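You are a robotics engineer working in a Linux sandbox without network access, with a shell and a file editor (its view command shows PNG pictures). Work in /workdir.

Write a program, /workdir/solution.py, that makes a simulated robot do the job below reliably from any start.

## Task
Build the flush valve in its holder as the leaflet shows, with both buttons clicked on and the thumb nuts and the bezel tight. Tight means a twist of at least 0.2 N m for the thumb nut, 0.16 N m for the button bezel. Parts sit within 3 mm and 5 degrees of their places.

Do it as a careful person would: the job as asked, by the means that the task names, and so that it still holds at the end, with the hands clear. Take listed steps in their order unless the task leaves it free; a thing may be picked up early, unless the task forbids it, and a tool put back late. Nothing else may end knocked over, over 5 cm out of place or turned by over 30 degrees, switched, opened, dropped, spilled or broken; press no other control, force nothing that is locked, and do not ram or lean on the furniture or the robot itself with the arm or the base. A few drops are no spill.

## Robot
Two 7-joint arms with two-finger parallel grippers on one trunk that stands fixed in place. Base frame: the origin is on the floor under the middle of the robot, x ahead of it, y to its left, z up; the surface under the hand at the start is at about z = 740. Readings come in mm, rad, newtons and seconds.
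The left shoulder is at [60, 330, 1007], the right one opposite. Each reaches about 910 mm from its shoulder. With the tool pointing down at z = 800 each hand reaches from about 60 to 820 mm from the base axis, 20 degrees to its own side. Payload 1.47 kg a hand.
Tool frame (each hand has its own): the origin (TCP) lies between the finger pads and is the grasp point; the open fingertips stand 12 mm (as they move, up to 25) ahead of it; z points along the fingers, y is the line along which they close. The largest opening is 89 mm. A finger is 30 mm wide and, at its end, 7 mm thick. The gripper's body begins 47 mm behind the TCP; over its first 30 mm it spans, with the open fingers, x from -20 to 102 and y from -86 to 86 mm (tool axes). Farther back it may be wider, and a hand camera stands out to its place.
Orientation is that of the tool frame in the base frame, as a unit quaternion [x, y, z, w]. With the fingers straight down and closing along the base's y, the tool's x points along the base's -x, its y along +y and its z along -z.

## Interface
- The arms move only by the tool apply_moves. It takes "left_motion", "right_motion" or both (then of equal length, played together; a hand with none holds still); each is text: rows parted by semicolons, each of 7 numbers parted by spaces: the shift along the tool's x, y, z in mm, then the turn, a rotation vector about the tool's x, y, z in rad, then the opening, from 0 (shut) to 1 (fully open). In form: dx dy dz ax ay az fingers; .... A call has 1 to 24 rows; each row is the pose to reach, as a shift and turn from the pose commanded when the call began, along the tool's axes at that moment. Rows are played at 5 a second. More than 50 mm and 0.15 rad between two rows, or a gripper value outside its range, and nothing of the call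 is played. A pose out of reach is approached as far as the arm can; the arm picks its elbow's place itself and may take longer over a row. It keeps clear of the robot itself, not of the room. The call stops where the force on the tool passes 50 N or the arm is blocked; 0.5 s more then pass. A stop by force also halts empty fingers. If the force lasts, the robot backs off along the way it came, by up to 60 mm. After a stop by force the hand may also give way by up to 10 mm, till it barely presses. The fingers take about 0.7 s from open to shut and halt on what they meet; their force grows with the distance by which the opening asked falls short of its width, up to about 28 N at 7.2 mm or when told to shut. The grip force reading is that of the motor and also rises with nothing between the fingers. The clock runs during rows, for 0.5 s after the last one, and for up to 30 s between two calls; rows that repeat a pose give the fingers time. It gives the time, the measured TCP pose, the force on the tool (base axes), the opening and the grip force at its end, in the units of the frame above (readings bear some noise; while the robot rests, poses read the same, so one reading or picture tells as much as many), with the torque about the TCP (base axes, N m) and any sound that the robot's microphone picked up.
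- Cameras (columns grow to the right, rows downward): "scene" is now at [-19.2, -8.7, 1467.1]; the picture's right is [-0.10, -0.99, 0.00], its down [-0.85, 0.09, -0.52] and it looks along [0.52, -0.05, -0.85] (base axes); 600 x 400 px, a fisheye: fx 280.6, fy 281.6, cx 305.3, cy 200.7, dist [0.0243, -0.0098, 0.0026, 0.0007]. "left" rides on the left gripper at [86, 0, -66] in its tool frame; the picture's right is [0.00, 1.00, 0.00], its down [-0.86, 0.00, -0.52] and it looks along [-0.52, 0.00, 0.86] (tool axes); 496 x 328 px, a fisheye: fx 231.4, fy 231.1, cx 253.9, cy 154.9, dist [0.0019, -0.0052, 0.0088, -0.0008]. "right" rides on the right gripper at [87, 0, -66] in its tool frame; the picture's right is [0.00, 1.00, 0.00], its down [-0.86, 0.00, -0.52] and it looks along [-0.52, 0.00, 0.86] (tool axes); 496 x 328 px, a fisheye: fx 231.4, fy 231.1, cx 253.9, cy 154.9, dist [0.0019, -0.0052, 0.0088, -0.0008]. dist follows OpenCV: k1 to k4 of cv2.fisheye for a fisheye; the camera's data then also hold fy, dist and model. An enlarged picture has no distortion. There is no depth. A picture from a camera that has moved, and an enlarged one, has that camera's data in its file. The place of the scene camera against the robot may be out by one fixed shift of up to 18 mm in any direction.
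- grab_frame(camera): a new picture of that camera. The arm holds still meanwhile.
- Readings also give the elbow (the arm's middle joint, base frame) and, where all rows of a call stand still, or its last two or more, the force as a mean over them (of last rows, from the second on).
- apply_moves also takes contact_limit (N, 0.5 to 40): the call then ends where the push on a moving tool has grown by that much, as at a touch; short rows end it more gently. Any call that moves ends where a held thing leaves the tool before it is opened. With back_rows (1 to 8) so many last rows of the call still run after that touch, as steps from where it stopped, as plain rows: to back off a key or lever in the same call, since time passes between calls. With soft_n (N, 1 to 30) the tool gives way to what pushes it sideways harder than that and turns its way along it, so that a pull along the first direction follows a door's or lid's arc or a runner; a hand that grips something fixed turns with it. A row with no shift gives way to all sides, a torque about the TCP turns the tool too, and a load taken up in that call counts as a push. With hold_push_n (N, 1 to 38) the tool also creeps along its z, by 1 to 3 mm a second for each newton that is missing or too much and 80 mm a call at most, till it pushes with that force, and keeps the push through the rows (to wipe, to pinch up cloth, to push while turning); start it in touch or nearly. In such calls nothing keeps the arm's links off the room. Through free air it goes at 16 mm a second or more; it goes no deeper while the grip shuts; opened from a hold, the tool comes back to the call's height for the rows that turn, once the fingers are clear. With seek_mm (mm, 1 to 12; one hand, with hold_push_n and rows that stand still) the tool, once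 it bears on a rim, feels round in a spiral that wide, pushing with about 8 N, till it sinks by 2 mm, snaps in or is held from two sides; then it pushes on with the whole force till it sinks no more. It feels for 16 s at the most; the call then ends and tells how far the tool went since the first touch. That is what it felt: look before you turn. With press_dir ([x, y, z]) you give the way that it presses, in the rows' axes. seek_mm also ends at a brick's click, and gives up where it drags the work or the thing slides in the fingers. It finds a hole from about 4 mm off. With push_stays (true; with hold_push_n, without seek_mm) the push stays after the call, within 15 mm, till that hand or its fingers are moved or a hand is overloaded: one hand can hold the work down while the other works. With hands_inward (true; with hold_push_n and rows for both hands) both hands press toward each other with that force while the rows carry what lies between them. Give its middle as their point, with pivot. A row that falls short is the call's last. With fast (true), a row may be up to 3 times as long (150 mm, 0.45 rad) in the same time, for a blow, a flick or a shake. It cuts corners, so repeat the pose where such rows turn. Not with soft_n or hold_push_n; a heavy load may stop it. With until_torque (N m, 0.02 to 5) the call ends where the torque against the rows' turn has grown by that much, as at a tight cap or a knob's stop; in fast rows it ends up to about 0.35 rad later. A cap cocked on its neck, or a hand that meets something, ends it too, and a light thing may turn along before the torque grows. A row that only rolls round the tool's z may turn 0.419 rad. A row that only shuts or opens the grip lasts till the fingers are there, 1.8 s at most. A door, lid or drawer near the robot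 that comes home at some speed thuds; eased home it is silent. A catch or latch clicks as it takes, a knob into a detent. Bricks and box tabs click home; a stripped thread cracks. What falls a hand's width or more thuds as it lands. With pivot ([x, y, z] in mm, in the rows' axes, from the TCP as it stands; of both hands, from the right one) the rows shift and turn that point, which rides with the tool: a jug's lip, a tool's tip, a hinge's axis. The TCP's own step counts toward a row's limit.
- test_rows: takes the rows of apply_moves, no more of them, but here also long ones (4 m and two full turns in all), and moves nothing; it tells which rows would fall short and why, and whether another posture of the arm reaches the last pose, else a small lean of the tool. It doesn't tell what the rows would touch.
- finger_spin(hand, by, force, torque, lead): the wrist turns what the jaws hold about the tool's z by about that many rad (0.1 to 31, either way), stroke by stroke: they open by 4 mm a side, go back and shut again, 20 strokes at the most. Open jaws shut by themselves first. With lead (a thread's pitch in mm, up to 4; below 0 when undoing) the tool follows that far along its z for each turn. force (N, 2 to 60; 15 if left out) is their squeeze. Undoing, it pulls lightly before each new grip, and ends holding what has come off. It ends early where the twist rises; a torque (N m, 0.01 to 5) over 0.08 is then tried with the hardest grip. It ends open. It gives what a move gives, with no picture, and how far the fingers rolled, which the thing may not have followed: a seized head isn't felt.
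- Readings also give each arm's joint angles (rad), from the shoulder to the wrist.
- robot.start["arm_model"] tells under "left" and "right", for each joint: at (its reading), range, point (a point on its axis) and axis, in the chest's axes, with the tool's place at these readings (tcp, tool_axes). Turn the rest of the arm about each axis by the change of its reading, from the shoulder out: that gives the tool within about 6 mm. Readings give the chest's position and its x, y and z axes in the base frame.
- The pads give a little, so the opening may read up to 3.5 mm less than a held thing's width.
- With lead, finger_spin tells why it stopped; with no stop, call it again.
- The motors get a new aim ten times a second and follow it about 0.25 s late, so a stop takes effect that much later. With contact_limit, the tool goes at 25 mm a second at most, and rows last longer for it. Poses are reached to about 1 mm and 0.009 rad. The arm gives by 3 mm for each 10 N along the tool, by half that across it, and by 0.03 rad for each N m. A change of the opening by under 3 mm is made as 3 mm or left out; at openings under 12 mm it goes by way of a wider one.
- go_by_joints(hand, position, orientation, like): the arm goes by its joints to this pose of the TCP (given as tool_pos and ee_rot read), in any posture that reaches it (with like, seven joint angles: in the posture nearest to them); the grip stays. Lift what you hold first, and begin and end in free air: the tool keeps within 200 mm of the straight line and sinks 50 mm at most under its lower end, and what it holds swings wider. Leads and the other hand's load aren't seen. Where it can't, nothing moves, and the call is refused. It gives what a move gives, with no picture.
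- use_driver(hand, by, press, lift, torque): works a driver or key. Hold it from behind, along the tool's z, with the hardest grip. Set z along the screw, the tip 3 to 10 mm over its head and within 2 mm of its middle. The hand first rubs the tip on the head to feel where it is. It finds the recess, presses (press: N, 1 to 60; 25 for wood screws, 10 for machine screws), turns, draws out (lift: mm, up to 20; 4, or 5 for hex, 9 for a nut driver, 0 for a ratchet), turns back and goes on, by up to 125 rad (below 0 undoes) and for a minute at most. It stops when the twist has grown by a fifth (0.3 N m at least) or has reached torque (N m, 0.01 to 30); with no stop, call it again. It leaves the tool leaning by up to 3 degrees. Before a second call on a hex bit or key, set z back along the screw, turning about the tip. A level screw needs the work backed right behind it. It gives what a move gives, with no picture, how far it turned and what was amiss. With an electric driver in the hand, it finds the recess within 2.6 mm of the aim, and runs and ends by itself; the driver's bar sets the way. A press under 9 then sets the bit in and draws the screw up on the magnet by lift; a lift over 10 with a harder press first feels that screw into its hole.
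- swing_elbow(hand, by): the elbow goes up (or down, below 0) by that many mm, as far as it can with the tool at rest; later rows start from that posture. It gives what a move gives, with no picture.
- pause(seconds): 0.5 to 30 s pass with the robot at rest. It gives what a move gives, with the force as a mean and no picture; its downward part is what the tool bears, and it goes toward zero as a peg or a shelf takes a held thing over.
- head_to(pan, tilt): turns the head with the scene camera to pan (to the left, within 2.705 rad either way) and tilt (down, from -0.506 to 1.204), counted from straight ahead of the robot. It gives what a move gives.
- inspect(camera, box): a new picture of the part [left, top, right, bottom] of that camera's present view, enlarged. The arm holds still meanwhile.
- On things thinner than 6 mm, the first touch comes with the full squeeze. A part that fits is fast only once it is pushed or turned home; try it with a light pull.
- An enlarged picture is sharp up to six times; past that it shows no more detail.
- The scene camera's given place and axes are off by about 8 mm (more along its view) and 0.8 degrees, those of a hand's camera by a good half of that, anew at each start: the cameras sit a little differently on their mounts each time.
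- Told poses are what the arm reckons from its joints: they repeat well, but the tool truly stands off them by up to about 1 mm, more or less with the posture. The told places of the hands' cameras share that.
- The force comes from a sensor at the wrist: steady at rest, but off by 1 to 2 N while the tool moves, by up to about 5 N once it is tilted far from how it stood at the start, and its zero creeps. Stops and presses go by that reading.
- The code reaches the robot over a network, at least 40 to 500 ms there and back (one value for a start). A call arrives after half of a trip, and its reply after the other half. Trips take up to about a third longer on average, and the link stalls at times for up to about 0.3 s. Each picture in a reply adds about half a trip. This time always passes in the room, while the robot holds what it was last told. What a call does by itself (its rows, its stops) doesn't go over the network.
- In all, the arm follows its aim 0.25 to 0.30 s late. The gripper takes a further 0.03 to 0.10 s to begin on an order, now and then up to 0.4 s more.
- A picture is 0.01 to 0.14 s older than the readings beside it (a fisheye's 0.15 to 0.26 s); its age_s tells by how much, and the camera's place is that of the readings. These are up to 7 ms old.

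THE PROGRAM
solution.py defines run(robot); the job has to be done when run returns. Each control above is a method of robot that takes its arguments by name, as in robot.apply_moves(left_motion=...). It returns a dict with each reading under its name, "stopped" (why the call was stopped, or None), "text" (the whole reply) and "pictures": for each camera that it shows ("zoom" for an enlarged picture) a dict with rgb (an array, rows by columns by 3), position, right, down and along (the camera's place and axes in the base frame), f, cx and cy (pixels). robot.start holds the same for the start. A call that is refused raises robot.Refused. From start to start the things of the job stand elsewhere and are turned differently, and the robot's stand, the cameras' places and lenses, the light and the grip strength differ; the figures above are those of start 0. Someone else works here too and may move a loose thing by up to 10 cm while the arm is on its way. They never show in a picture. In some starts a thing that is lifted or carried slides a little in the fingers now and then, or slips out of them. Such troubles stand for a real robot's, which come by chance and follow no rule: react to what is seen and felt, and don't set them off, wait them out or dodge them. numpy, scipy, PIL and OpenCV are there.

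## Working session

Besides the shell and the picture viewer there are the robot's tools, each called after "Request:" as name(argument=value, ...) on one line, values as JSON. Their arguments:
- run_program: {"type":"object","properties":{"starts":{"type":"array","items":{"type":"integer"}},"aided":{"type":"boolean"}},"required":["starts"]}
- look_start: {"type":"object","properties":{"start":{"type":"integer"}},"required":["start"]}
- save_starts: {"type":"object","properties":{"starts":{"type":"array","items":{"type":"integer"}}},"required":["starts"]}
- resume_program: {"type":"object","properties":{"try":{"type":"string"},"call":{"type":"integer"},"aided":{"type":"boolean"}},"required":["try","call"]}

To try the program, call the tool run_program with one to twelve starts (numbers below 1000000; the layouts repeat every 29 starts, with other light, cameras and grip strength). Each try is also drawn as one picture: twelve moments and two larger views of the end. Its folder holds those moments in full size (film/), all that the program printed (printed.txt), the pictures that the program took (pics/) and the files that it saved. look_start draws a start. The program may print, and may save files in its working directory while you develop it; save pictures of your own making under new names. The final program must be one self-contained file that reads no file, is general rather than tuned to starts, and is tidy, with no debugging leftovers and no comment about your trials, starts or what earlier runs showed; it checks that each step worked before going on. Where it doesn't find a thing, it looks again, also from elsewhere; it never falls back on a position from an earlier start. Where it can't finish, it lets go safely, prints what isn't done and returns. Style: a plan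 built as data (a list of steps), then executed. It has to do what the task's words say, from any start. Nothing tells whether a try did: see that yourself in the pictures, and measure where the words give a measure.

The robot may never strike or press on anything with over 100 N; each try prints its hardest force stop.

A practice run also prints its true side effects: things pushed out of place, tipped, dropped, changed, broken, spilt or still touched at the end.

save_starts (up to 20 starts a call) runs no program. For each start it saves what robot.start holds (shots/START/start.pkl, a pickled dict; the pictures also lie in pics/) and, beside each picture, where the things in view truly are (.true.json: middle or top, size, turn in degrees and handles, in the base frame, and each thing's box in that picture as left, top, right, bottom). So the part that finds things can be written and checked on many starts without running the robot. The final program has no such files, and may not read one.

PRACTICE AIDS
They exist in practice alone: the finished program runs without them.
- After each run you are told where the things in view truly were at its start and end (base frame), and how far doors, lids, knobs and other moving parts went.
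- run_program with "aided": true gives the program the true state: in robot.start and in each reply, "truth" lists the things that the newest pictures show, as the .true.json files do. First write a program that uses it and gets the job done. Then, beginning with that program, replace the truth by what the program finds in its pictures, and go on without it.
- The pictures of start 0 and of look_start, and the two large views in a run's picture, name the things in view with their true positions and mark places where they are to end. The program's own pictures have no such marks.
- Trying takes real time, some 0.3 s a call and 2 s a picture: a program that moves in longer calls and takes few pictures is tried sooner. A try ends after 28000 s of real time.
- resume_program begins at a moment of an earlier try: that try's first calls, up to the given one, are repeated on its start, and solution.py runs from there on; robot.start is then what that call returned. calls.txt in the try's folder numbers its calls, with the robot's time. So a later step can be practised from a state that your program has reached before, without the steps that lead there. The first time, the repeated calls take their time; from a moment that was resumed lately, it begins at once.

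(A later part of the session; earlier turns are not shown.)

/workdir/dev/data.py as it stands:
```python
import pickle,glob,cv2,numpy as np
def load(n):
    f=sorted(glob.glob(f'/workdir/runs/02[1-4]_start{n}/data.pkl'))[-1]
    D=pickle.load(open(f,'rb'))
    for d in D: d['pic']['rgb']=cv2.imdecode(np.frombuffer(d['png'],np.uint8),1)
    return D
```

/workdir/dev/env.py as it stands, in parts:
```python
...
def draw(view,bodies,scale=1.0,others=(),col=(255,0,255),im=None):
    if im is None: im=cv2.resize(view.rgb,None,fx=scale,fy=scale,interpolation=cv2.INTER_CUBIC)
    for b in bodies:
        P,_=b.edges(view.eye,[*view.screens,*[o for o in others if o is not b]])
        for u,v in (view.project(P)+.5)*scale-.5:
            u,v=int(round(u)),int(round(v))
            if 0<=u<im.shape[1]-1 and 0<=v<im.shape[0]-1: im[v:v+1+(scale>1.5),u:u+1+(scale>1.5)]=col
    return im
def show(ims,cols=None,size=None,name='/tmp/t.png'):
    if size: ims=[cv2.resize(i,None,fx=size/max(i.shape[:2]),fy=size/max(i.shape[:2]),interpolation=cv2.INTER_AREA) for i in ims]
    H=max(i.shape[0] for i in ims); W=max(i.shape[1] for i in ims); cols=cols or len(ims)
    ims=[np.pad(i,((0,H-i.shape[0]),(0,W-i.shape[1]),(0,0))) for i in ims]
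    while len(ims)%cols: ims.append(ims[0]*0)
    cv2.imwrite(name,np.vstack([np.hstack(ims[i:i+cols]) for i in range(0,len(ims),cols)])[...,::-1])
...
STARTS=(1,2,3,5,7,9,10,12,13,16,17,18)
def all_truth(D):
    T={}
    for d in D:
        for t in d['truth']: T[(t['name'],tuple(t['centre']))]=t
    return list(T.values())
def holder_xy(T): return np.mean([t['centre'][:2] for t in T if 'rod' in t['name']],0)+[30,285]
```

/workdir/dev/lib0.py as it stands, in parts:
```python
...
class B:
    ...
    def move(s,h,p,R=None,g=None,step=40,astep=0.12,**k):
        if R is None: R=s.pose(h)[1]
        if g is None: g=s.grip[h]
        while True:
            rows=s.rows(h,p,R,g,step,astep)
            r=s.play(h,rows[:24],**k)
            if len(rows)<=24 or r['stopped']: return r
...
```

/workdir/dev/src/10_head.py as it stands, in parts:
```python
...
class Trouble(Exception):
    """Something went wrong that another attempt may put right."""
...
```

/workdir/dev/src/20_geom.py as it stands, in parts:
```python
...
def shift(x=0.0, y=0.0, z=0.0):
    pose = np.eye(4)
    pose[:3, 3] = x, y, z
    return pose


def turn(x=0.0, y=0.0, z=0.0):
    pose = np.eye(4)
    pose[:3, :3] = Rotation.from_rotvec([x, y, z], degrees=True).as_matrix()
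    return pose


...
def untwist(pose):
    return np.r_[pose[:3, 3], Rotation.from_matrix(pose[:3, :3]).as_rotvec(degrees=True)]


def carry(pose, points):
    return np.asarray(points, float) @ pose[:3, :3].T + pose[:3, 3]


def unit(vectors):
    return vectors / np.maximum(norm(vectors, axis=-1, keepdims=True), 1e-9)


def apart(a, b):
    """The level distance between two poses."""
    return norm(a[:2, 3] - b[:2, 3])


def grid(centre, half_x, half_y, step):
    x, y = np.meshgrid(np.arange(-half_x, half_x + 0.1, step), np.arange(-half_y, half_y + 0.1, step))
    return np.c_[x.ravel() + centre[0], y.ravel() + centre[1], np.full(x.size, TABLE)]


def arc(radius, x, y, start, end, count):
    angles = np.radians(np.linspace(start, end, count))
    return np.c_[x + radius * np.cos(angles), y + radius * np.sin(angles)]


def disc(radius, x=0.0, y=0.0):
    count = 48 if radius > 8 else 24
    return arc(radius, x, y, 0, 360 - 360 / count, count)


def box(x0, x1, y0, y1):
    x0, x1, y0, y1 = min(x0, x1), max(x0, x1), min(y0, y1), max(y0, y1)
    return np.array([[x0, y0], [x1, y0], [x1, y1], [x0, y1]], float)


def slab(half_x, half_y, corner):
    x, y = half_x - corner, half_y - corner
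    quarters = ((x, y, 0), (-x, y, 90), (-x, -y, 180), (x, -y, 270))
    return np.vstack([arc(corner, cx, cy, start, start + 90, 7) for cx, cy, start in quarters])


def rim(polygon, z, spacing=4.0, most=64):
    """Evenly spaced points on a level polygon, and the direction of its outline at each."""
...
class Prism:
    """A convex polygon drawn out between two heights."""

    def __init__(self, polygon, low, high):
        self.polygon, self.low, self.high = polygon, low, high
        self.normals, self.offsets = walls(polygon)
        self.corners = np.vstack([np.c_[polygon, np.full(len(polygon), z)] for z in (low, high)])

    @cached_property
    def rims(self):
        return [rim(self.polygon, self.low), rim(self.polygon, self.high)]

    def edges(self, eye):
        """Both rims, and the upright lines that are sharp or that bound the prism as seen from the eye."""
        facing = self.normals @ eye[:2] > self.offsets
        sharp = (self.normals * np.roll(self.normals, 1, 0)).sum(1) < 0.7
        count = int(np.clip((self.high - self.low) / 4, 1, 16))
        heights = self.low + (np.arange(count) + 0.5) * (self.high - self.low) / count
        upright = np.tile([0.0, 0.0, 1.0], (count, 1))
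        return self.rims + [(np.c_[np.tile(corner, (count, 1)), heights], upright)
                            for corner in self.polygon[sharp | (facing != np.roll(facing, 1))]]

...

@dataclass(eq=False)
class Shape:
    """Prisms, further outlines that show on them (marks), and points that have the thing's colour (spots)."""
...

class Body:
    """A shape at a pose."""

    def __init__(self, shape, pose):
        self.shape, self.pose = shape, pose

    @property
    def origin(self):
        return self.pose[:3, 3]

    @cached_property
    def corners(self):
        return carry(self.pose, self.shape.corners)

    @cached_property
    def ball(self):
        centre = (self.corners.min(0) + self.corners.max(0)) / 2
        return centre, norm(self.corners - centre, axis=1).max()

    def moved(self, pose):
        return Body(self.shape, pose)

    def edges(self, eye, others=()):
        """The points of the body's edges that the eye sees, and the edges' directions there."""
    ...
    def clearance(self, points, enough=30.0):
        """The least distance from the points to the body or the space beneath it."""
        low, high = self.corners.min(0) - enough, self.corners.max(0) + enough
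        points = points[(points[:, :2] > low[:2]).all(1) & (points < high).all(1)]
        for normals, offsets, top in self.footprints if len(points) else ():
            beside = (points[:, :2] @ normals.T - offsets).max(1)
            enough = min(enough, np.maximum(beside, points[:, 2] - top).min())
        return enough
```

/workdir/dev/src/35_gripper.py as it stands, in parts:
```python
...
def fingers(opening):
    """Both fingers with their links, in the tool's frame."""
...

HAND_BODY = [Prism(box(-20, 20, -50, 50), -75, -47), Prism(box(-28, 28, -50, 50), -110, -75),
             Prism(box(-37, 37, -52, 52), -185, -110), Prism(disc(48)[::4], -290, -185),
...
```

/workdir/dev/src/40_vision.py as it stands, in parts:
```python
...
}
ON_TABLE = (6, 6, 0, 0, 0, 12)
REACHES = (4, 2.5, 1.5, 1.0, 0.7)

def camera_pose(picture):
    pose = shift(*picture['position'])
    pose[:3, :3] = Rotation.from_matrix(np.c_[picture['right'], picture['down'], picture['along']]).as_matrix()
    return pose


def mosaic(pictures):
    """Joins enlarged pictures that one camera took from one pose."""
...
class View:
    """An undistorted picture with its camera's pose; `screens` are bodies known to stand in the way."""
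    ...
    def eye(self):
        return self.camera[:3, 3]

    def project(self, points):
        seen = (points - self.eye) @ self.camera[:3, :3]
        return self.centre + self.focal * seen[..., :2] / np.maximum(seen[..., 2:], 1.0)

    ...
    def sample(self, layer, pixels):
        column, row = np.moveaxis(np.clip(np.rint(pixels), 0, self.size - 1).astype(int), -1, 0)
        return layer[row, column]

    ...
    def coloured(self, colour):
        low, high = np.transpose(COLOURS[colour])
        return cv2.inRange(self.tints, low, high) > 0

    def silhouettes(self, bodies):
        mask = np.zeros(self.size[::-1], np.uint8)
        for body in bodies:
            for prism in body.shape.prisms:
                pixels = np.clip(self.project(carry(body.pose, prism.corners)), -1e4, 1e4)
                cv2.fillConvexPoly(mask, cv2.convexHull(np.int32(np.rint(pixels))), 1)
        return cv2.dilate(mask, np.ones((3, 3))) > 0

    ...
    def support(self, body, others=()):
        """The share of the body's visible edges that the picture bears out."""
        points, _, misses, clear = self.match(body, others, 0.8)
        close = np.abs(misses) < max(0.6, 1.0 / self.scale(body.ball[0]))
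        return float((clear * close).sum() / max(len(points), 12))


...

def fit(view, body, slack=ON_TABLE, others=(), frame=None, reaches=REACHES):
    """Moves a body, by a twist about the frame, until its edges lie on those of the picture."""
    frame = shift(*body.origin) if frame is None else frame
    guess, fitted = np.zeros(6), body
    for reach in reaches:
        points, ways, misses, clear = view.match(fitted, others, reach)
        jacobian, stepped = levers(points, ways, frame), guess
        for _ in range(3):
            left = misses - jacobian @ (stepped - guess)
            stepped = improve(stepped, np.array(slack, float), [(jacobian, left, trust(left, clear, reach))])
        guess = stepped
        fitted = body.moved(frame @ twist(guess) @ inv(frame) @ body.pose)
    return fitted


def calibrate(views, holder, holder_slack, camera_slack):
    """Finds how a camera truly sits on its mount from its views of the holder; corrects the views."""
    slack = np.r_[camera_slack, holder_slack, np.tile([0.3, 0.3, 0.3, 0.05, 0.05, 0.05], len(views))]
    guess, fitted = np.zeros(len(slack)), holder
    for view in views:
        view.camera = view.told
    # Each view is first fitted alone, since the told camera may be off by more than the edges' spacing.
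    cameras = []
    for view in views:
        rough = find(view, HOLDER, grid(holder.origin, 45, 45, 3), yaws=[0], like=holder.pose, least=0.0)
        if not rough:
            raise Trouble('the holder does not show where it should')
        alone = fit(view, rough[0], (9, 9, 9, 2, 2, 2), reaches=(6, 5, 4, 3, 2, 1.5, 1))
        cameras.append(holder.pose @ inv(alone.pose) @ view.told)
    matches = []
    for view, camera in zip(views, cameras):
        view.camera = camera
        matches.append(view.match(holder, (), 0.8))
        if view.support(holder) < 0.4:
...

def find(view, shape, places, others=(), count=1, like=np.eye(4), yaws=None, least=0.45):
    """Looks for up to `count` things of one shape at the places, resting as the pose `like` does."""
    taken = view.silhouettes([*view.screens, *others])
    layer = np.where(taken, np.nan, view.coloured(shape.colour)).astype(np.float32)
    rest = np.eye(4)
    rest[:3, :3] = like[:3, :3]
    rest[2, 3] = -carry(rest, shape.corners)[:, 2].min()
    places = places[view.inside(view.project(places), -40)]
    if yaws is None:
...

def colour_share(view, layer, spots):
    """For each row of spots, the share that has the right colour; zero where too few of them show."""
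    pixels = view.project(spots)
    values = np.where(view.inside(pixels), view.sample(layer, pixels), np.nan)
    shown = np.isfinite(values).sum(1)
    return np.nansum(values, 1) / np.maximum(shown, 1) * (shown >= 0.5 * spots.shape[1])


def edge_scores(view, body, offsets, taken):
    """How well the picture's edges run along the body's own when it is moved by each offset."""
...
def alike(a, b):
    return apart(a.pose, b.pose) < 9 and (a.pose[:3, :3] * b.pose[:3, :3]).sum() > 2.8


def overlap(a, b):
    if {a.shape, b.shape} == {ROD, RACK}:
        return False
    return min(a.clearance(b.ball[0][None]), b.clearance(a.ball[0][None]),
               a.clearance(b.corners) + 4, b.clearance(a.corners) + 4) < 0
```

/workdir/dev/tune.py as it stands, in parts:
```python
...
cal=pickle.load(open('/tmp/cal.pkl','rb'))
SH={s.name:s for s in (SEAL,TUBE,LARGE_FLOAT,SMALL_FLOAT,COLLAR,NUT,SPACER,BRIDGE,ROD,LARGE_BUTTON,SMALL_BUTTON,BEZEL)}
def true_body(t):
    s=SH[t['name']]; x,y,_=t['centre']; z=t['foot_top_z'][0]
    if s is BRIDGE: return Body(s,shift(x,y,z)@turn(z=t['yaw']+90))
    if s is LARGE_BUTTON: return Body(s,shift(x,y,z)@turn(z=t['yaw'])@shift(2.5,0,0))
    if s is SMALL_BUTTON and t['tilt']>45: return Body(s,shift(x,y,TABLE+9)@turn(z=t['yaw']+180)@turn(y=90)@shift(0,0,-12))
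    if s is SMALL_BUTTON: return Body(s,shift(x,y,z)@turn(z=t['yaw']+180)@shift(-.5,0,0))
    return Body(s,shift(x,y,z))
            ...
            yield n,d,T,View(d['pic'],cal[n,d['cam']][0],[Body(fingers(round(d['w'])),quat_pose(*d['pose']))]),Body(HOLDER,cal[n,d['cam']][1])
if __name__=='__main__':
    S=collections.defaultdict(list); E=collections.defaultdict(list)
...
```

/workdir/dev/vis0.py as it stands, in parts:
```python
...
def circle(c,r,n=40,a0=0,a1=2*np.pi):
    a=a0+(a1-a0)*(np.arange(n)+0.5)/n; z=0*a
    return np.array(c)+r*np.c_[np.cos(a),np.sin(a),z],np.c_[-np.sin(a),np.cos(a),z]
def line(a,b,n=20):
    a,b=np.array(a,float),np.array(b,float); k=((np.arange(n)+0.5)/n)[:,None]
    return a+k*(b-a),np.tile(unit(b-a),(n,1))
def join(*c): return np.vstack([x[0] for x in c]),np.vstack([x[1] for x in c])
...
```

```bash
cd /workdir; python - <<'E'
import pickle
s=pickle.load(open('shots/0/start.pkl','rb'))
print(s.keys())
print({k:v for k,v in s['pictures']['left'].items() if k!='rgb'})
print(s['arm_model']['left'])
E
grep -h "fall short\|in reach" -r runs/*/printed.txt | cut -c1-500 | head -4; cat dev/e16.py | cut -c1-200 | head -30
```

```text
dict_keys(['stopped', 'text', 'time_s', 'left_tool_pos', 'left_ee_rot', 'left_contact_force', 'left_ft_torque', 'left_grip_width', 'left_grasp_force', 'left_joint angles', 'left_elbow', 'right_tool_pos', 'right_ee_rot', 'right_contact_force', 'right_ft_torque', 'right_grip_width', 'right_grasp_force', 'right_joint angles', 'right_elbow', 'chest position', 'chest axes', 'head pan, tilt', 'pictures', 'arm_model'])
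{'position': array([ 280.2,  138. , 1163.3]), 'right': array([5.0e-04, 1.0e+00, 1.1e-03]), 'down': array([ 0.8558, -0.001 ,  0.5173]), 'along': array([ 5.173e-01,  6.000e-04, -8.558e-01]), 'f': 231.4, 'cx': 253.9, 'cy': 154.9, 'fy': 231.1, 'dist': array([ 0.0019, -0.0052,  0.0088, -0.0008]), 'model': 'fisheye', 'age_s': 0.248}
{'at': [1.06675, -0.42726, -0.39113, 2.04745, -0.159, 1.4933, -2.42217], 'range': [[-3.05433, 3.05433], [-2.02458, 2.05949], [-3.05433, 3.05433], [-0.05236, 3.15905], [-3.05433, 3.05433], [-1.65806, 3.10669], [-3.05433, 3.05433]], 'point': [[60.0, 330.0, 0.0], [60.0, 330.0, 0.0], [1.4, 436.3, 266.7], [40.2, 407.3, 286.8], [309.4, 187.4, 336.6], [309.4, 187.4, 336.6], [366.6, 137.3, 239.6]], 'axis': [[0.0, 0.0, -1.0], [0.8757, 0.4829, 0.0], [0.2001, -0.3628, -0.9101], [0.642, 0.7502, -0.1579], [-0.7494, 0.6576, 0.0773], [0.6595, 0.7517, -0.0001], [-0.0001, 0.0001, 1.0]], 'slides': [False, False, False, False, False, False, False], 'tcp': [366.6, 137.2, 89.8], 'tool_axes': [[-1.0, 0.0007, -0.0001], [0.0007, 1.0, -0.0001], [0.0001, -0.0001, -1.0]]}
{'stopped': None, 'text': 'left hand would fall short: row 1, 2 (row 1: joint 7 at its end (1 is at the shoulder); short by 50.0 mm and 1.99 rad; another posture of the arm reaches the last pose)', 'left hand would fall short': 'row 1, 2 (row 1: joint 7 at its end (1 is at the shoulder); short by 50.0 mm and 1.99 rad; another posture of the arm reaches the last pose)', 'pictures': {}}
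{'stopped': None, 'text': 'left hand would fall short: row 1, 2 (row 1: joint 7 at its end (1 is at the shoulder); short by 231.0 mm and 0.017 rad; no clear posture reaches the last pose from here)', 'left hand would fall short': 'row 1, 2 (row 1: joint 7 at its end (1 is at the shoulder); short by 231.0 mm and 0.017 rad; no clear posture reaches the last pose from here)', 'pictures': {}}
{'stopped': None, 'text': 'every row is in reach', 'every row is in reach': '', 'pictures': {}}
def run(robot):
    b=B(robot); L,Rr=H(b,'left'),H(b,'right')
    print(b.call('pause',seconds=0.5)['text'])
    C=[595,95]
    r=L.to(np.array([*C,985])+ori(30)@[30,0,0],30); print(r['text'])
    r=L.to(np.array([*C,985])+ori(30)@[30,0,0],30); print(r['stopped']); L.show()
    r=b.call('test_rows',left_motion='0 0 -50 0 0 -2 0.5; 0 0 -50 0 0 -4 0.5; 0 0 -50 0 0 -6 0.5'); print({k:v for k,v in r.items() if k!='truth'})
    r=b.call('test_rows',left_motion='-300 0 0 0 0 0 0.5; -600 0 0 0 0 0 0.5'); print({k:v for k,v in r.items() if k!='truth'})
    r=b.call('test_rows',left_motion='0 0 -20 0 0 0 0.5'); print({k:v for k,v in r.items() if k!='truth'})
    print(robot.start.get('arm_model'))
```

```bash
cd /workdir; python - <<'E'
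p='dev/src/20_geom.py'; s=open(p).read()
s=s.replace('''def carry(pose, points):''','''def raised(pose, by):
    return shift(z=by) @ pose


def wrap(angle):
    return (angle + 180) % 360 - 180


def attitude(pose):
    """Yaw and tilt of a pose whose y axis is level."""
    return np.degrees([np.arctan2(-pose[0, 1], pose[1, 1]), np.arctan2(-pose[2, 0], pose[2, 2])])


def carry(pose, points):''')
s=s.replace('''    def edges(self, eye):
        """Both rims''','''    def skin(self, spacing):
        """Points spread over the prism's surface."""
        heights = np.linspace(self.low, self.high, int((self.high - self.low) / spacing) + 2)
        outline = rim(self.polygon, 0, spacing, 200)[0][:, :2]
        if len(self.polygon) == 4:
            outline = np.vstack([outline, self.polygon])
        face = grid(self.polygon.mean(0), *np.ptp(self.polygon, axis=0) / 2, spacing)[:, :2]
        face = face[(face @ self.normals.T < self.offsets - 1).all(1)]
        return np.vstack([np.c_[flat, np.full(len(flat), z)] for flat, levels in
                          ((outline, heights), (face, (self.low, self.high))) for z in levels])

    def edges(self, eye):
        """Both rims''')
old=s[s.index('@dataclass(eq=False)\nclass Shape'):s.index('class Body:')]
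s=s.replace(old,'''@dataclass(frozen=True)
class Hold:
    """How a part is gripped: its width, how far down the fingers reach, what they stay above, and where."""
    width: float
    low: float
    floor: float = 0.0
    x: float = 0.0
    y: float = 0.0
    across_y: bool = False


@dataclass(eq=False)
class Shape:
    """Prisms, and further outlines that show on them (marks).

    `rests` gives, for each tilt in which the thing can rest, points that then show its colour.
    `period` is the turn after which it looks the same again, or zero if it is round.
    """
    name: str
    prisms: list
    marks: list = field(default_factory=list)
    colour: str = ''
    rests: dict = field(default_factory=dict)
    period: float = 0.0
    hold: Hold = None

    @cached_property
    def corners(self):
        return np.vstack([prism.corners for prism in self.prisms])

    @cached_property
    def skin(self):
        return np.vstack([prism.skin(7) for prism in self.prisms])

    @cached_property
    def height(self):
        return self.corners[:, 2].max()

    def resting(self, yaw, tilt):
        """The pose in which it rests on the plane z = 0, its middle over the origin."""
        pose = turn(z=yaw) @ turn(y=tilt) @ shift(z=-self.height / 2)
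        return raised(pose, -carry(pose, self.corners)[:, 2].min())


''')
s=s.replace('''    @cached_property
    def ball(self):''','''    @property
    def middle(self):
        return carry(self.pose, [0, 0, self.shape.height / 2])

    @cached_property
    def bounds(self):
        return self.corners.min(0), self.corners.max(0)

    @cached_property
    def ball(self):''')
s=s.replace("centre = (self.corners.min(0) + self.corners.max(0)) / 2","centre = sum(self.bounds) / 2")
s=s.replace("low, high = self.corners.min(0) - enough, self.corners.max(0) + enough","low, high = self.bounds[0] - enough, self.bounds[1] + enough")
s=s.replace('''    def __init__(self, shape, pose):
        self.shape, self.pose = shape, pose
''','''    def __init__(self, shape, pose):
        self.shape, self.pose, self.rating = shape, pose, 0.0
''')
s+='''

def clearance(points, bodies, enough=30.0):
    """The least distance from the points to any of the bodies, up to `enough`."""
    points = points[points[:, 2] < max((body.bounds[1][2] for body in bodies), default=0) + enough]
    if not len(points):
        return enough
    low, high = points.min(0) - enough, points.max(0) + enough
    for body in bodies:
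        if (body.bounds[1] > low).all() and (body.bounds[0][:2] < high[:2]).all():
            enough = body.clearance(points, enough)
    return enough
'''
open(p,'w').write(s)
E
cat > dev/src/30_shapes.py <<'E'


# ---------------------------------------------------------------- the things

def ring_spots(radius, z):
    return rim(disc(radius), z, most=12)[0]


def axis_spots(low, high):
    return np.c_[np.zeros((8, 2)), np.linspace(low, high, 8)]


def ring(name, colour, outer, bore, height, low):
    return Shape(name, [Prism(disc(outer), 0, height)], [rim(disc(bore), height - 0.7)], colour,
                 {0: ring_spots((outer + bore) / 2, height)}, hold=Hold(2 * outer, low))


def button(name, flat, dots):
    """The origin is the socket, x points away from the flat side."""
    half = np.degrees(np.arccos((12 - flat) / 21))
    outline = arc(21, -12, 0, -half, half, 25)
    marks = [rim(outline, 19.5), rim(disc(4), 0)] + [rim(disc(2.4, 0, y), 24) for y in dots]
    rests = {0: rim(0.6 * outline + 0.4 * outline.mean(0), 24, most=12)[0],
             90: np.array([[-flat, y, z] for y in (-15, -5, 5, 15) for z in (5, 10, 15)])}
    return Shape(name, [Prism(outline, 0, 24)], marks, 'chrome', rests, 360,
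                 Hold(np.ptp(outline[:, 1]), 12, x=max(-flat + 1, -10), across_y=True))


VALVE_Y, COLUMN_Y, ROD_Y, SLOT_Y = 5.0, 67.0, 12.0, 24.0
ENDS = (1, -1)

BLOCK = Shape('holder',
              [Prism(slab(56, 105, 6), 0, 27.7)]
              + [Prism(disc(5, x, y), 28.5, 37) for end in ENDS
                 for x, y in ((39.8, 55 * end), (-39.8, 55 * end), (0, 88.8 * end))],
              [rim(disc(3.5, 44 * side, 93 * end), 28.6) for side in ENDS for end in ENDS])
SEAT = Shape('valve seat', [Prism(disc(27.6, 0, VALVE_Y), 36, 41.3), Prism(disc(5.1, 0, VALVE_Y), 42, 87.7)],
             [rim(disc(22.1, 0, VALVE_Y), 41)])
BASE = Shape('valve base',
             [Prism(slab(34, 83, 14), 28, 35.6), *SEAT.prisms]
             + [Prism(disc(radius, 0, COLUMN_Y * end), low, high) for end in ENDS
                for radius, low, high in ((4.85, 36, 146), (4.0, 146, 160))], SEAT.marks)
HOLDER = Shape('holder', BLOCK.prisms + BASE.prisms, BLOCK.marks + BASE.marks, 'wood',
               {0: rim(slab(49, 99, 12), 28, most=20)[0]}, 180)
RACK = Shape('rod rack', [Prism(slab(16, 45, 4), 0, 18)], [], 'wood', {0: rim(slab(11, 39, 4), 18, most=12)[0]}, 180)

SEAL = Shape('valve seal', [Prism(disc(28.4), 0, 4), Prism(disc(9.7), 4, 16)], [rim(disc(5.6), 15.3)],
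             'red', {0: ring_spots(21, 4)}, hold=Hold(20, 6, floor=4))
TUBE = Shape('overflow tube', [Prism(disc(26), 0.6, 6), Prism(disc(14), 6, 98)], [rim(disc(10.55), 97.3)],
             'white', {0: np.vstack([ring_spots(20, 6), axis_spots(25, 80)]), 97.4: axis_spots(10, 90)},
             hold=Hold(28, 78))
LARGE_FLOAT = ring('large float', 'blue', 26.7, 14.8, 26, 13)
SMALL_FLOAT = ring('small float', 'green', 22.7, 14.8, 22, 8)
COLLAR = ring('float collar', 'yellow', 18.85, 14.75, 15, 3)
NUT = ring('thumb nut', 'blue', 12.7, 4.45, 15, 3)
SPACER = Shape('column spacer', [Prism(disc(13), 0, 4), Prism(disc(8.8), 4, 96), Prism(disc(13), 96, 100)],
               [rim(disc(6.2), 100)], 'black', {0: axis_spots(4, 96), 90: axis_spots(4, 96)}, hold=Hold(26, 86))
BRIDGE = Shape('valve bridge', [Prism(slab(25, 82, 16), 0, 9), Prism(disc(23.9, 0, VALVE_Y), 9, 31)],
               [rim(disc(radius, 0, y), z) for end in ENDS
                for radius, y, z in ((5.6, COLUMN_Y * end, 8.4), (4.35, VALVE_Y + ROD_Y * end, 30.4))],
               'white', {0: rim(slab(17, 76, 12), 9, most=16)[0]}, 360, Hold(48, 13, floor=9, y=VALVE_Y))
ROD = Shape('push rod', [Prism(disc(4), 0, 38)], [], 'orange', {0: axis_spots(19, 37), 90: axis_spots(3, 35)},
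            hold=Hold(8, 24))
LARGE_BUTTON = button('large flush button', 13.7, (4, -4))
SMALL_BUTTON = button('small flush button', 7.7, (0,))
BEZEL = Shape('button bezel', [Prism(disc(28), 0, 12), Prism(disc(28.2), 12, 33)], [rim(disc(22.6), 32.4)],
              'chrome', {0: ring_spots(25.3, 33)}, hold=Hold(56.5, 17))

# The plainest to recognise come first, so that they are not taken for one of the later ones.
KINDS = (BRIDGE, SEAL, LARGE_FLOAT, COLLAR, SMALL_FLOAT, NUT, RACK, ROD, TUBE, SPACER, BEZEL,
         LARGE_BUTTON, SMALL_BUTTON)
E
python - <<'E'
p='/workdir/dev/src/35_gripper.py'; s=open(p).read()
s=s[:s.index('HAND_BODY')]+'''WRIST = Shape('wrist',
              [Prism(box(-20, 20, -50, 50), -75, -47), Prism(box(-28, 28, -50, 50), -110, -75),
               Prism(box(-37, 37, -52, 52), -185, -110), Prism(disc(48)[::4], -290, -185),
               Prism(box(-55, -28, -15, 15), -123, -87), Prism(box(74, 108, -13, 13), -101, -66),
               Prism(box(55, 80, -6, 6), -115, -84), Prism(box(28, 55, -6, 6), -135, -102)])


@lru_cache(maxsize=None)
def hand_skin(opening):
    """Points on the whole hand, thinned out where they are far from the fingertips."""
    points = np.vstack([fingers(opening).skin, WRIST.skin])
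    cell = np.where(points[:, 2:] < -140, 14, np.where(points[:, 2:] < -25, 6, 1))
    return points[np.unique(np.c_[points // cell, cell], axis=0, return_index=True)[1]]
'''
open(p,'w').write(s)

p='/workdir/dev/src/40_vision.py'; s=open(p).read()
s=s.replace("""        rough = find(view, HOLDER, grid(holder.origin, 45, 45, 3), yaws=[0], like=holder.pose, least=0.0)
""","""        rough = find(view, HOLDER, grid(holder.origin, 45, 45, 3), attitudes=[attitude(holder.pose)], least=0.0)
""")
old=s[s.index('def find('):s.index('def colour_share')]
s=s.replace(old,'''def attitudes_of(shape):
    """The yaws and tilts in which to look for a thing."""
    step = 360 / np.ceil(max(24, 0.5 * np.ptp(shape.corners, axis=0).max()))
    return [(yaw, tilt) for tilt in shape.rests
            for yaw in (np.arange(0, shape.period or 360, step) if shape.period or tilt else [0])]


def find(view, shape, places, others=(), count=1, attitudes=None, least=0.42):
    """Looks for up to `count` things of one shape that rest on the places."""
    taken = view.silhouettes([*view.screens, *others])
    layer = np.where(taken, np.nan, view.coloured(shape.colour)).astype(np.float32)
    places = near_colour(view, layer, shape, places)
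    tried = []
    for yaw, tilt in attitudes_of(shape) if attitudes is None else attitudes:
        tilt = min(shape.rests, key=lambda rest: abs(wrap(rest - tilt)))
        resting = shape.resting(yaw, tilt)
        share = colour_share(view, layer, places[:, None] + carry(resting, shape.rests[tilt]))
        likely, share = places[share > 0.6], share[share > 0.6]
        cells = np.unique(likely[:, :2] // 60, axis=0, return_inverse=True)[1].ravel()
        for cell in range(cells.max(initial=-1) + 1):
            group = likely[cells == cell]
            scores = edge_scores(view, Body(shape, shift(*group.mean(0)) @ resting), group - group.mean(0), taken)
            scores *= share[cells == cell]
            tried.append((scores.max(), tilt, Body(shape, shift(*group[scores.argmax()]) @ resting)))
    rated, seeds = [], []
    for score, tilt, body in sorted(tried, key=lambda entry: -entry[0]):
        if score > 0.15 and len(seeds) < 2 * count + 6 and not any(alike(body, seed) for seed in seeds):
            seeds.append(body)
            body = fit(view, body, (6, 6, 0, 0, 0, 12 if shape.period or tilt else 0), others)
            share = colour_share(view, layer, carry(body.pose, shape.rests[tilt])[None])[0]
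            body.rating = view.support(body, others) * share
            rated.append(body)
    found = []
    for body in sorted(rated, key=lambda body: -body.rating):
        if body.rating > least and len(found) < count and not any(overlap(body, other) for other in [*found, *others]):
            found.append(body)
    return found


def follow(view, body, tool, others):
    """Finds how a part sits in the fingers, also after it has slid or swung between them."""
    frame = tool.copy()
    frame[:3, 3] = body.middle
    slack = (2, 0.6, 1.5, 0.7, 2.5, 2.5 if body.shape.period else 0.3)
    best = fit(view, body, slack, others, frame, REACHES[1:])
    best.rating = view.support(best, others)
    if best.rating < 0.75:
        taken = view.silhouettes(view.screens)
        offsets = grid((0, 0), 12, 15, 1.5)[:, :2] @ tool[:3, [0, 2]].T
        for swing in range(-24, 25, 4):
            swung = body.moved(frame @ turn(y=swing) @ inv(frame) @ body.pose)
            offset = shift(*offsets[edge_scores(view, swung, offsets, taken).argmax()])
            rival = fit(view, swung.moved(offset @ swung.pose), slack, others, offset @ frame, REACHES[1:])
            rival.rating = view.support(rival, others)
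            if rival.rating > best.rating + 0.06:
                best = rival
    return best


def near_colour(view, layer, shape, places):
    """Those of the places that show in the picture and have enough of the colour about them."""
    middles = places + [0, 0, min(shape.height / 2, 25)]
    pixels = view.project(middles)
    half = 0.7 * np.ptp(shape.corners, axis=0).max() * view.focal / norm(middles - view.eye, axis=1)
    (left, top), (right, bottom) = (np.clip(pixels + side * half[:, None], 0, view.size).astype(int).T
                                    for side in (-1, 1))
    sums = cv2.integral(np.uint8(layer == 1))
    amount = sums[bottom, right] - sums[top, right] - sums[bottom, left] + sums[top, left]
    return places[view.inside(pixels, -20) & (amount > 0.08 * half ** 2)]


''')
s=s.replace("ON_TABLE = (6, 6, 0, 0, 0, 12)\n","")
s=s.replace("def fit(view, body, slack=ON_TABLE, others=(), frame=None, reaches=REACHES):","def fit(view, body, slack, others=(), frame=None, reaches=REACHES):")
s=s.replace("return apart(a.pose, b.pose) < 9 and (a.pose[:3, :3] * b.pose[:3, :3]).sum() > 2.8","return norm(a.middle - b.middle) < 9 and (a.pose[:3, :3] * b.pose[:3, :3]).sum() > 2.8")
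open(p,'w').write(s)
E
cat > dev/src/50_arm.py <<'E'


# ---------------------------------------------------------------- the arms

WIDEST = 88.7
DOWN = turn(x=180)


def tool_pose(point, heading, tilt=0.0):
    """The hand's camera is on the side of the heading; with a tilt, the fingers point that way too."""
    return shift(*point) @ turn(z=heading) @ turn(y=-tilt) @ DOWN


def heading_of(pose):
    _, _, z, w = Rotation.from_matrix((pose @ DOWN)[:3, :3]).as_quat()
    return 2 * np.degrees(np.arctan2(z, w))


def tilt_of(pose):
    return np.degrees(np.arctan2(pose[2, 0], -pose[2, 2]))


class Link:
    """Calls the robot, and keeps its newest readings and what it has heard."""

    def __init__(self, robot):
        self.robot, self.readings, self.sounds = robot, robot.start, []

    def call(self, control, **arguments):
        try:
            reply = getattr(self.robot, control)(**arguments)
        except self.robot.Refused as refusal:
            raise Trouble(f'{control} was refused: {refusal}') from refusal
        if 'left_tool_pos' in reply:
            self.readings = reply
        self.sounds += [line for line in reply['text'].splitlines() if line.startswith('heard')]
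        return reply


class Arm:
    def __init__(self, link, side):
        self.link, self.side, self.sign = link, side, 1 if side == 'left' else -1
        self.shoulder = np.array([60.0, 330.0 * self.sign, 1007.0])
        self.lens = link.readings['pictures'][side]
        self.mount = inv(self.pose) @ camera_pose(self.lens)
        self.camera_error = np.eye(4)
        self.asked = WIDEST
        self.load = None  # the part in the fingers, as a body in the tool's frame
        home = np.array([300.0, 400.0 * self.sign, 1100.0])
        self.home = tool_pose(home, self.bearing(home))

    @property
    def pose(self):
        pose = shift(*self.link.readings[self.side + '_tool_pos'])
        pose[:3, :3] = Rotation.from_quat(self.link.readings[self.side + '_ee_rot']).as_matrix()
        return pose

    @property
    def opening(self):
        return self.link.readings[self.side + '_grip_width']

    @property
    def held(self):
        return self.load.moved(self.pose @ self.load.pose)

    def bearing(self, point):
        return np.degrees(np.arctan2(point[1] - self.shoulder[1], point[0] - self.shoulder[0]))

    def winding(self, pose):
        """How far the wrist is turned from its middle."""
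        return wrap(heading_of(pose) - self.bearing(pose[:3, 3]))

    def spare(self, pose):
        """By how much the arm could be shorter and still reach the pose."""
        way = self.shoulder - (pose[:3, 3] - 246.8 * pose[:3, 2])
        along = way @ pose[:3, 2]
        return 648.8 - np.hypot(along, norm(way - along * pose[:3, 2]) - 76)

    def drawn_in(self, pose):
        """The pose, brought as much nearer to the shoulder as it takes to reach it."""
        inward = shift(*3 * unit(self.shoulder[:2] - pose[:2, 3]))
        for _ in range(60):
            if self.spare(pose) > SPARE:
                break
            pose = inward @ pose
        return pose

    def skin(self, pose, opening):
        """Points on the hand and on the underside of the forearm."""
        wrist = pose[:3, 3] - 246.8 * pose[:3, 2]
        along = unit(self.shoulder - wrist)
        beside = unit(np.cross(along, [0, 0, 1]))
        forearm = [wrist + np.arange(0, 320, 12)[:, None] * along + side * beside - [0, 0, under]
                   for side, under in ((-45, 25), (-22, 45), (0, 50), (22, 45), (45, 25))]
        return np.vstack([carry(pose, hand_skin(round(opening))), *forearm])

    def way(self, goals, step=40.0, turn_step=7.0):
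        """Poses at short steps from here through the goals; the wrist turns by way of its middle."""
        def spelled(pose, heading):
            return np.r_[pose[:3, 3], heading, untwist(turn(z=-heading) @ pose @ DOWN)[3:5]]

        winding = self.winding(self.pose)
        joint = self.sign * np.degrees(self.link.readings[self.side + '_joint angles'][6])
        last = spelled(self.pose, self.bearing(self.pose[:3, 3]) + joint + wrap(winding - joint))
        poses = []
        for goal in goals:
            change = wrap(heading_of(goal) - last[3])
            heading = last[3] + change if abs(change) < 10 else self.bearing(goal[:3, 3]) + self.winding(goal)
            aim = spelled(goal, heading)
            count = int(max(norm(aim[:3] - last[:3]) / step, norm(aim[3:] - last[3:]) / turn_step)) + 1
            for x, y, z, heading, roll, pitch in np.linspace(last, aim, count + 1)[1:]:
                poses.append(shift(x, y, z) @ turn(z=heading) @ turn(roll, pitch) @ DOWN)
            last = aim
        return poses

    def rows(self, poses):
        back, rows = inv(self.pose), []
        for pose in poses:
            step = untwist(back @ pose)
            rows.append(' '.join(f'{value:.4f}' for value in (*step[:3], *np.radians(step[3:]), self.asked / WIDEST)))
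        return {self.side + '_motion': '; '.join(rows)}

    def can_reach(self, goals):
        """Whether the robot finds no fault with the way through the goals."""
        poses = self.way(goals, step=300, turn_step=45)
        return len(poses) <= 24 and 'fall short' not in self.link.call('test_rows', **self.rows(poses))['text']

    def play(self, poses, **options):
        """Goes through the poses; returns False if something stopped it."""
        for first in range(0, len(poses), 22):
            batch = poses[first:first + 22]
            reply = self.link.call('apply_moves', **self.rows(batch), **options)
            if self.load and self.opening < self.load.shape.hold.width - 4.5:
                name, self.load = self.load.shape.name, None
                raise Trouble(f'the {name} has slipped out of the fingers')
            if reply['stopped']:
                return False
            miss = untwist(inv(self.pose) @ batch[-1])
            if 'hold_push_n' not in options and (norm(miss[:3]) > 8 or norm(miss[3:]) > 2.5):
                raise Trouble(f'the {self.side} arm fell short of a pose')
        return True

    def go(self, *goals, step=40.0):
        if not self.play(self.way(goals, step)):
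            raise Trouble(f'the {self.side} arm was stopped on its way')

    def feel(self, goal, force=6.0, step=2.5):
        """Goes slowly to the goal; returns False if it touched something first."""
        return self.play(self.way([goal], step), contact_limit=force)

    def press(self, force, rows=12, **options):
        self.play([self.pose] * rows, hold_push_n=force, **options)

    def settle(self, goal, point=(0, 0, 0), within=0.35):
        """Puts a point of the tool right where the goal has it; small errors only give to a longer move."""
        for _ in range(4):
            miss = carry(goal, point) - carry(self.pose, point)
            if norm(miss[:2]) < within and abs(miss[2]) < 1:
                break
            self.go(shift(*miss + [0, 0, 2]) @ self.pose)
            self.go(shift(*carry(goal, point) - carry(self.pose, point)) @ self.pose)

    def jaws(self, opening):
        self.asked = float(np.clip(opening, 0, WIDEST))
        self.play([self.pose])

    def view(self, point, radius):
        """An enlarged picture of what lies about a point."""
        self.link.call('pause', seconds=0.5)
        seen = carry(inv(self.pose @ self.mount), point)
        focal, centre = self.lens['f'], np.array([self.lens['cx'], self.lens['cy']])
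        pixel = centre + focal * np.arctan2(norm(seen[:2]), seen[2]) * unit(seen[:2])
        size, half = np.array(self.lens['rgb'].shape[1::-1]), focal * np.arctan(radius / norm(seen))
        first, last = np.clip(pixel - half, 0, size), np.clip(pixel + half, 0, size)
        if (last - first < 20).any():
            raise Trouble(f'the {self.side} camera does not see the place')
        picture = self.link.call('inspect', camera=self.side, box=np.r_[first, last].tolist())['pictures']['zoom']
        return View(picture, self.camera_error, [Body(fingers(round(self.opening)), self.pose)])
E
sed -i 's/^DOWN = turn(x=180)/SPARE = 6.0\nDOWN = turn(x=180)/' dev/src/50_arm.py
cat > dev/src/60_table.py <<'E'


# ---------------------------------------------------------------- what is on the table

class Table:
    """What is known of the things on the table, and of the room between them."""

    CELL = 10.0
    CENTRE, HALF_X, HALF_Y = (650, 0), 500, 750

    def __init__(self, needed):
        self.needed = needed  # how many things of each shape still lie about
        self.block = None
        self.built = {}       # for each step that is done, the part as it sits in the valve
        self.loose = []
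        self.clutter = []     # the leaflet, the wall and whatever else stands behind the work
        self.cells = grid(self.CENTRE, self.HALF_X, self.HALF_Y, self.CELL)
        self.open = None      # the cells that are table top

    def things(self, without=None):
        return [body for body in (self.block, *self.built.values(), *self.loose) if body is not without]

    def obstacles(self, without=None):
        return self.things(without) + self.clutter

    def of(self, shape):
        return [body for body in self.loose if body.shape is shape]

    def missing(self, shape):
        return self.needed[shape] - len(self.of(shape))

    def swap(self, old, *new):
        self.loose = [body for body in self.loose if body is not old] + list(new)

    def chart(self, view, smallest):
        """Maps the table top. Whatever is not known, and larger than `smallest`, counts as a tall obstacle."""
        pixels = view.project(self.cells)
        plain = view.coloured('table') | view.silhouettes(self.things())
        strange = ~(view.inside(pixels) & view.sample(plain, pixels))
        strange = np.uint8(strange).reshape(int(2 * self.HALF_Y / self.CELL) + 1, -1)
        strange = cv2.morphologyEx(strange, cv2.MORPH_CLOSE, np.ones((3, 3)))
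        self.open = cv2.morphologyEx(strange, cv2.MORPH_OPEN, np.ones((int(smallest / self.CELL) | 1,) * 2)) == 0
        cells = self.cells[~self.open.ravel() & (self.cells[:, 0] > self.block.origin[0] + 110)]
        self.clutter = []
        for y in range(-650, 650, 50):
            behind = cells[(cells[:, 1] >= y) & (cells[:, 1] <= y + 50), 0]
            if len(behind):
                screen = Prism(box(behind.min() - 5, behind.min() + 400, y, y + 50), 0, 270)
                self.clutter.append(Body(Shape('clutter', [screen]), shift(z=TABLE)))

    def on_top(self, places, border):
        """Those of the places that are on the table top and at least `border` inside its open part."""
        inside = cv2.distanceTransform(np.pad(np.uint8(self.open), 1), cv2.DIST_L2, 5)[1:-1, 1:-1] * self.CELL
        cell = np.rint((places[:, :2] - self.cells[0, :2]) / self.CELL).astype(int)
        column, row = np.clip(cell, 0, np.array(inside.shape[::-1]) - 1).T
        return places[inside[row, column] > border]

    def slots(self):
        return [carry(rack.pose, [0, SLOT_Y * end, 4]) for rack in self.of(RACK) for end in ENDS]

    def look_for(self, view, shape, count, others):
        places = self.on_top(grid(self.CENTRE, self.HALF_X, self.HALF_Y, 4 if shape is BRIDGE else 3), 0)
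        found = []
        for slot in self.slots() if shape is ROD else ():
            found += find(view, ROD, grid(slot, 3, 3, 1) + [0, 0, 4], others + found, attitudes=[(0, 0)], least=0.25)
        if len(found) < count:
            found += find(view, shape, places, others + found, count - len(found))
        return found[:count]

    def gather(self, view):
        """Adds the things that are missing and show in the view."""
        for shape in KINDS:
            if self.missing(shape) > 0:
                self.loose += self.look_for(view, shape, self.missing(shape), self.things())

    def spot(self, view, body, within):
        """The thing as the view shows it near its known place, if it does."""
        yaw, tilt = attitude(body.pose)
        turns = (-8, 0, 8) if body.shape.period or abs(tilt) > 45 else (0,)
        places = grid(body.middle, within, within, max(1, within / 7))
        places[:, 2] = body.bounds[0][2]
        found = find(view, body.shape, places, self.things(body), attitudes=[(yaw + by, tilt) for by in turns],
                     least=0.3)
        return found[0] if found else None

    def refresh(self, view):
        """Brings up to date the things that show in a view; gives those that were seen."""
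        seen = []
        for body in sorted(self.loose, key=lambda body: KINDS.index(body.shape)):
            if view.inside(view.project(body.corners)).mean() < 0.7:
                continue
            near = self.spot(view, body, 14)
            found = [near] if near else self.look_for(view, body.shape, 1, self.things(body))
            if found:
                self.swap(body, *found)
                seen += found
        known = list(self.loose)
        self.gather(view)
        return seen + [body for body in self.loose if body not in known]

    def free_spots(self, part, count=6):
        """Roomy places near the holder to put a part down on, the best first."""
        wish = np.array([self.block.origin[0] - 110, 0.4 * self.block.origin[1]])
        places = self.on_top(grid(wish, 250, 350, 25), 55)
        others = self.obstacles(part)
        costs = [0.12 * norm(place[:2] - wish) - clearance(place[None], others, 90) for place in places]
        spots = []
        for place in places[np.argsort(costs)]:
            if len(spots) < count and all(norm(place - spot) > 70 for spot in spots):
                spots.append(place)
        return spots
E
cat > /tmp/t5.py <<'E'
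exec(open('/workdir/dev/tune.py').read().split("if __name__")[0])
NEED={SEAL:1,TUBE:1,LARGE_FLOAT:1,SMALL_FLOAT:1,COLLAR:2,NUT:2,SPACER:2,BRIDGE:1,ROD:2,LARGE_BUTTON:1,SMALL_BUTTON:1,BEZEL:1,RACK:1}
def report(tb,T):
    B=[true_body(t) for t in T if t['name'] in SH]; out=[]
    for b in tb.loose:
        if b.shape is RACK: continue
        t=min([x for x in B if x.shape is b.shape],key=lambda x:norm(x.middle-b.middle)); e=norm(t.middle-b.middle)
        a=norm(untwist(inv(t.pose)@b.pose)[3:]) if b.shape.period else abs(attitude(b.pose)[1])
        if e>10 or a>8 or b.rating<.55: out.append('%s e%.0f a%.0f r%.2f'%(b.shape.name,e,a,b.rating))
    return out,[s.name for s in KINDS if tb.missing(s)]
if __name__=='__main__':
  for n in map(int,sys.argv[1:]) if sys.argv[1:] else STARTS:
    D=load(n); T=all_truth(D); C=holder_xy(T); t0=time.time()
    v=View(mosaic([d['pic'] for d in D if d['tag']=='tile']))
    H=find(v,HOLDER,grid((580,0),330,400,5),least=0.2)[0]; t1=time.time()
    Ht=Body(HOLDER,cal[n,'right' if n==5 else 'left'][1])
    E,_=calibrate([v],Ht,np.zeros(6),(12,12,15,.9,.9,.9))
    tb=Table(dict(NEED)); tb.block=Body(BLOCK,Ht.pose); tb.built={0:Body(BASE,Ht.pose)}
    tb.chart(v,95); tb.gather(v); tb.gather(v); tb.chart(v,50)
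    print(n,'%.1f %.1fs'%(t1-t0,time.time()-t1),untwist(E),*report(tb,T),'back',int(min(c.bounds[0][0] for c in tb.clutter)-C[0]))
    pickle.dump([(b.shape.name,b.pose) for b in tb.loose]+[('open',tb.open)],open(f'/tmp/survey{n}.pkl','wb'))
    im=draw(v,tb.things(),others=tb.things())
    for c in tb.clutter: cv2.polylines(im,[np.int32(v.project(c.corners[:4]))],True,(255,255,0),2)
    for u in v.project(tb.cells[~tb.open.ravel()]): cv2.circle(im,tuple(np.int32(u)),1,(0,0,255),-1)
  show([im],size=1300)
E
python /tmp/t5.py
```

```text
1 3.0 17.7s [ 5.29 -5.42 -7.9  -0.28  0.28 -0.01] [] ['push rod'] back 110
2 2.7 19.9s [-6.17 -8.35 -7.4   0.19  0.52 -0.02] ['column spacer e68 a90 r0.53', 'large flush button e467 a90 r0.63', 'small flush button e1 a180 r0.71'] ['thumb nut', 'rod rack', 'push rod'] back 110
3 1.8 17.2s [ -2.14 -11.43   2.41  -0.11   0.12  -0.47] [] ['push rod'] back 110
5 2.5 16.4s [ 2.63 -9.16 -7.98 -0.95  0.2  -0.33] ['overflow tube e342 a97 r0.54'] ['valve seal', 'large float', 'float collar', 'small float', 'push rod'] back 110
7 2.8 22.7s [ -3.73 -10.02 -12.78   0.74  -0.55   0.6 ] [] ['push rod'] back 110
9 10.8 14.7s [-6.32 -2.82 13.98 -0.04  0.76  0.37] [] ['push rod'] back 110
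10 1.9 20.1s [ 11.05 -11.14 -17.38  -0.76  -0.33  -0.51] ['column spacer e557 a90 r0.63'] ['push rod'] back 110
12 4.4 18.5s [ -4.19  -9.21 -16.76  -0.82  -0.29   0.45] ['small flush button e1 a180 r0.75'] ['push rod'] back 140
13 2.6 21.5s [  0.85 -15.95  -9.33  -0.23   0.76   0.15] [] ['thumb nut', 'rod rack', 'push rod', 'button bezel'] back 110
16 1.8 17.7s [ 0.7  -8.35 -6.37  0.47 -0.52  0.35] [] ['push rod'] back 110
17 2.8 18.9s [-5.95 -7.64  6.1   0.27  0.22 -0.76] [] ['push rod'] back 250
18 1.2 21.9s [ -1.18 -11.28   3.66  -0.58  -0.95   0.27] ['large flush button e137 a115 r0.73', 'small flush button e626 a139 r0.56'] ['valve bridge', 'push rod'] back 110
```

View /tmp/t.png

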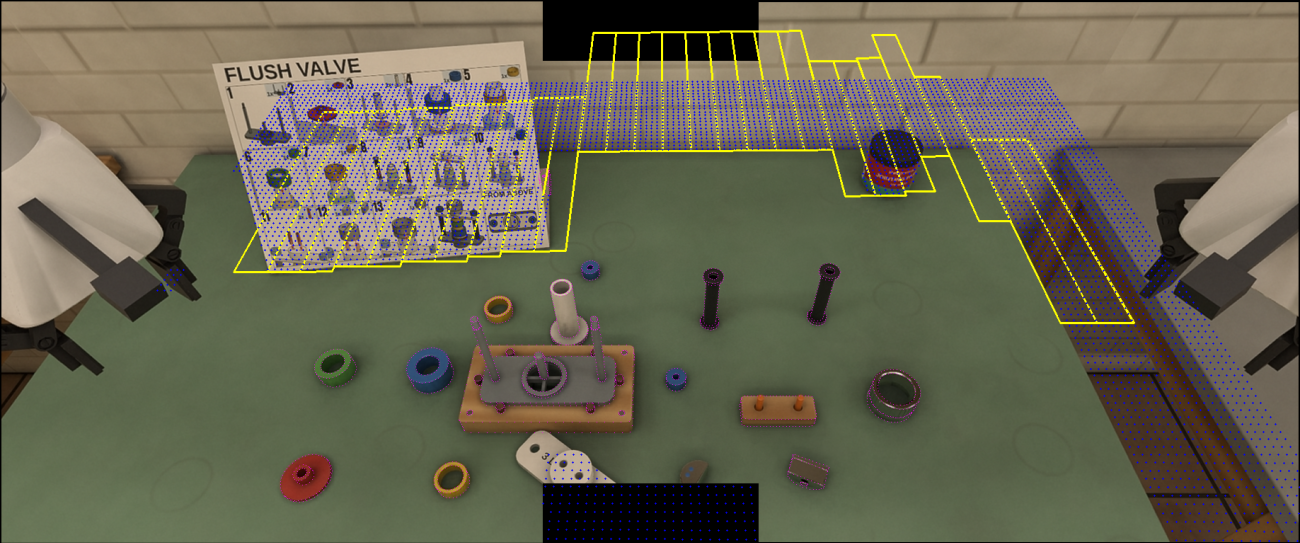

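```bash
cd /workdir; python - <<'E'
p='/workdir/dev/src/40_vision.py'; s=open(p).read()
s=s.replace('''def attitudes_of(shape):
    """The yaws and tilts in which to look for a thing."""
    step = 360 / np.ceil(max(24, 0.5 * np.ptp(shape.corners, axis=0).max()))
    return [(yaw, tilt) for tilt in shape.rests
''','''def attitudes_of(shape, fallen=False):
    """The yaws and tilts in which to look for a thing; a round one is taken to stand unless it has fallen."""
    step = 360 / np.ceil(max(24, 0.5 * np.ptp(shape.corners, axis=0).max()))
    return [(yaw, tilt) for tilt in shape.rests if shape.period or bool(tilt) == fallen
''')
s=s.replace('''    taken = view.silhouettes([*view.screens, *others])
    layer = np.where''','''    taken = view.silhouettes([*view.screens, *(other for other in others if not nested(shape, other.shape))])
    layer = np.where''')
s=s.replace('''def overlap(a, b):
    if {a.shape, b.shape} == {ROD, RACK}:
        return False
    return min(a.clearance(b.ball[0][None]), b.clearance(a.ball[0][None]),
               a.clearance(b.corners) + 4, b.clearance(a.corners) + 4) < 0''','''def nested(a, b):
    return {a, b} == {ROD, RACK}


def overlap(a, b):
    return not nested(a.shape, b.shape) and min(a.clearance(b.ball[0][None]), b.clearance(a.ball[0][None]),
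                                                a.clearance(b.corners) + 4, b.clearance(a.corners) + 4) < 0''')
open(p,'w').write(s)
p='/workdir/dev/src/60_table.py'; s=open(p).read()
s=s.replace("def look_for(self, view, shape, count, others):","def look_for(self, view, shape, count, others, fallen=False):")
s=s.replace("""        if len(found) < count:
            found += find(view, shape, places, others + found, count - len(found))
""","""        if len(found) < count and (fallen or shape is not ROD):
            found += find(view, shape, places, others + found, count - len(found))
        if len(found) < count and fallen and not shape.period:
            found += find(view, shape, places, others + found, count - len(found), attitudes_of(shape, True), 0.55)
""")
s=s.replace("""        turns = (-8, 0, 8) if body.shape.period or abs(tilt) > 45 else (0,)
""","""        turns = (-8, 0, 8, 172, 180, 188) if body.shape.period or abs(tilt) > 45 else (0,)
""")
open(p,'w').write(s)
E
python /tmp/t5.py 1 2 3 7 9 12 16 17 10
```

```text
1 3.8 14.3s [ 5.29 -5.42 -7.9  -0.28  0.28 -0.01] [] [] back 110
2 3.7 16.8s [-6.17 -8.35 -7.4   0.19  0.52 -0.02] ['large flush button e467 a90 r0.63', 'small flush button e1 a180 r0.71'] ['thumb nut', 'rod rack', 'push rod', 'column spacer'] back 110
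3 2.2 14.8s [ -2.14 -11.43   2.41  -0.11   0.12  -0.47] [] [] back 110
7 3.7 18.9s [ -3.73 -10.02 -12.78   0.74  -0.55   0.6 ] [] [] back 110
9 15.3 11.6s [-6.32 -2.82 13.98 -0.04  0.76  0.37] [] [] back 110
12 5.9 16.1s [ -4.19  -9.21 -16.76  -0.82  -0.29   0.45] ['small flush button e1 a180 r0.75'] ['push rod'] back 140
16 2.4 14.5s [ 0.7  -8.35 -6.37  0.47 -0.52  0.35] [] [] back 110
17 3.9 15.8s [-5.95 -7.64  6.1   0.27  0.22 -0.76] [] [] back 250
10 2.5 16.9s [ 11.05 -11.14 -17.38  -0.76  -0.33  -0.51] ['column spacer e697 a0 r0.45'] [] back 110
```

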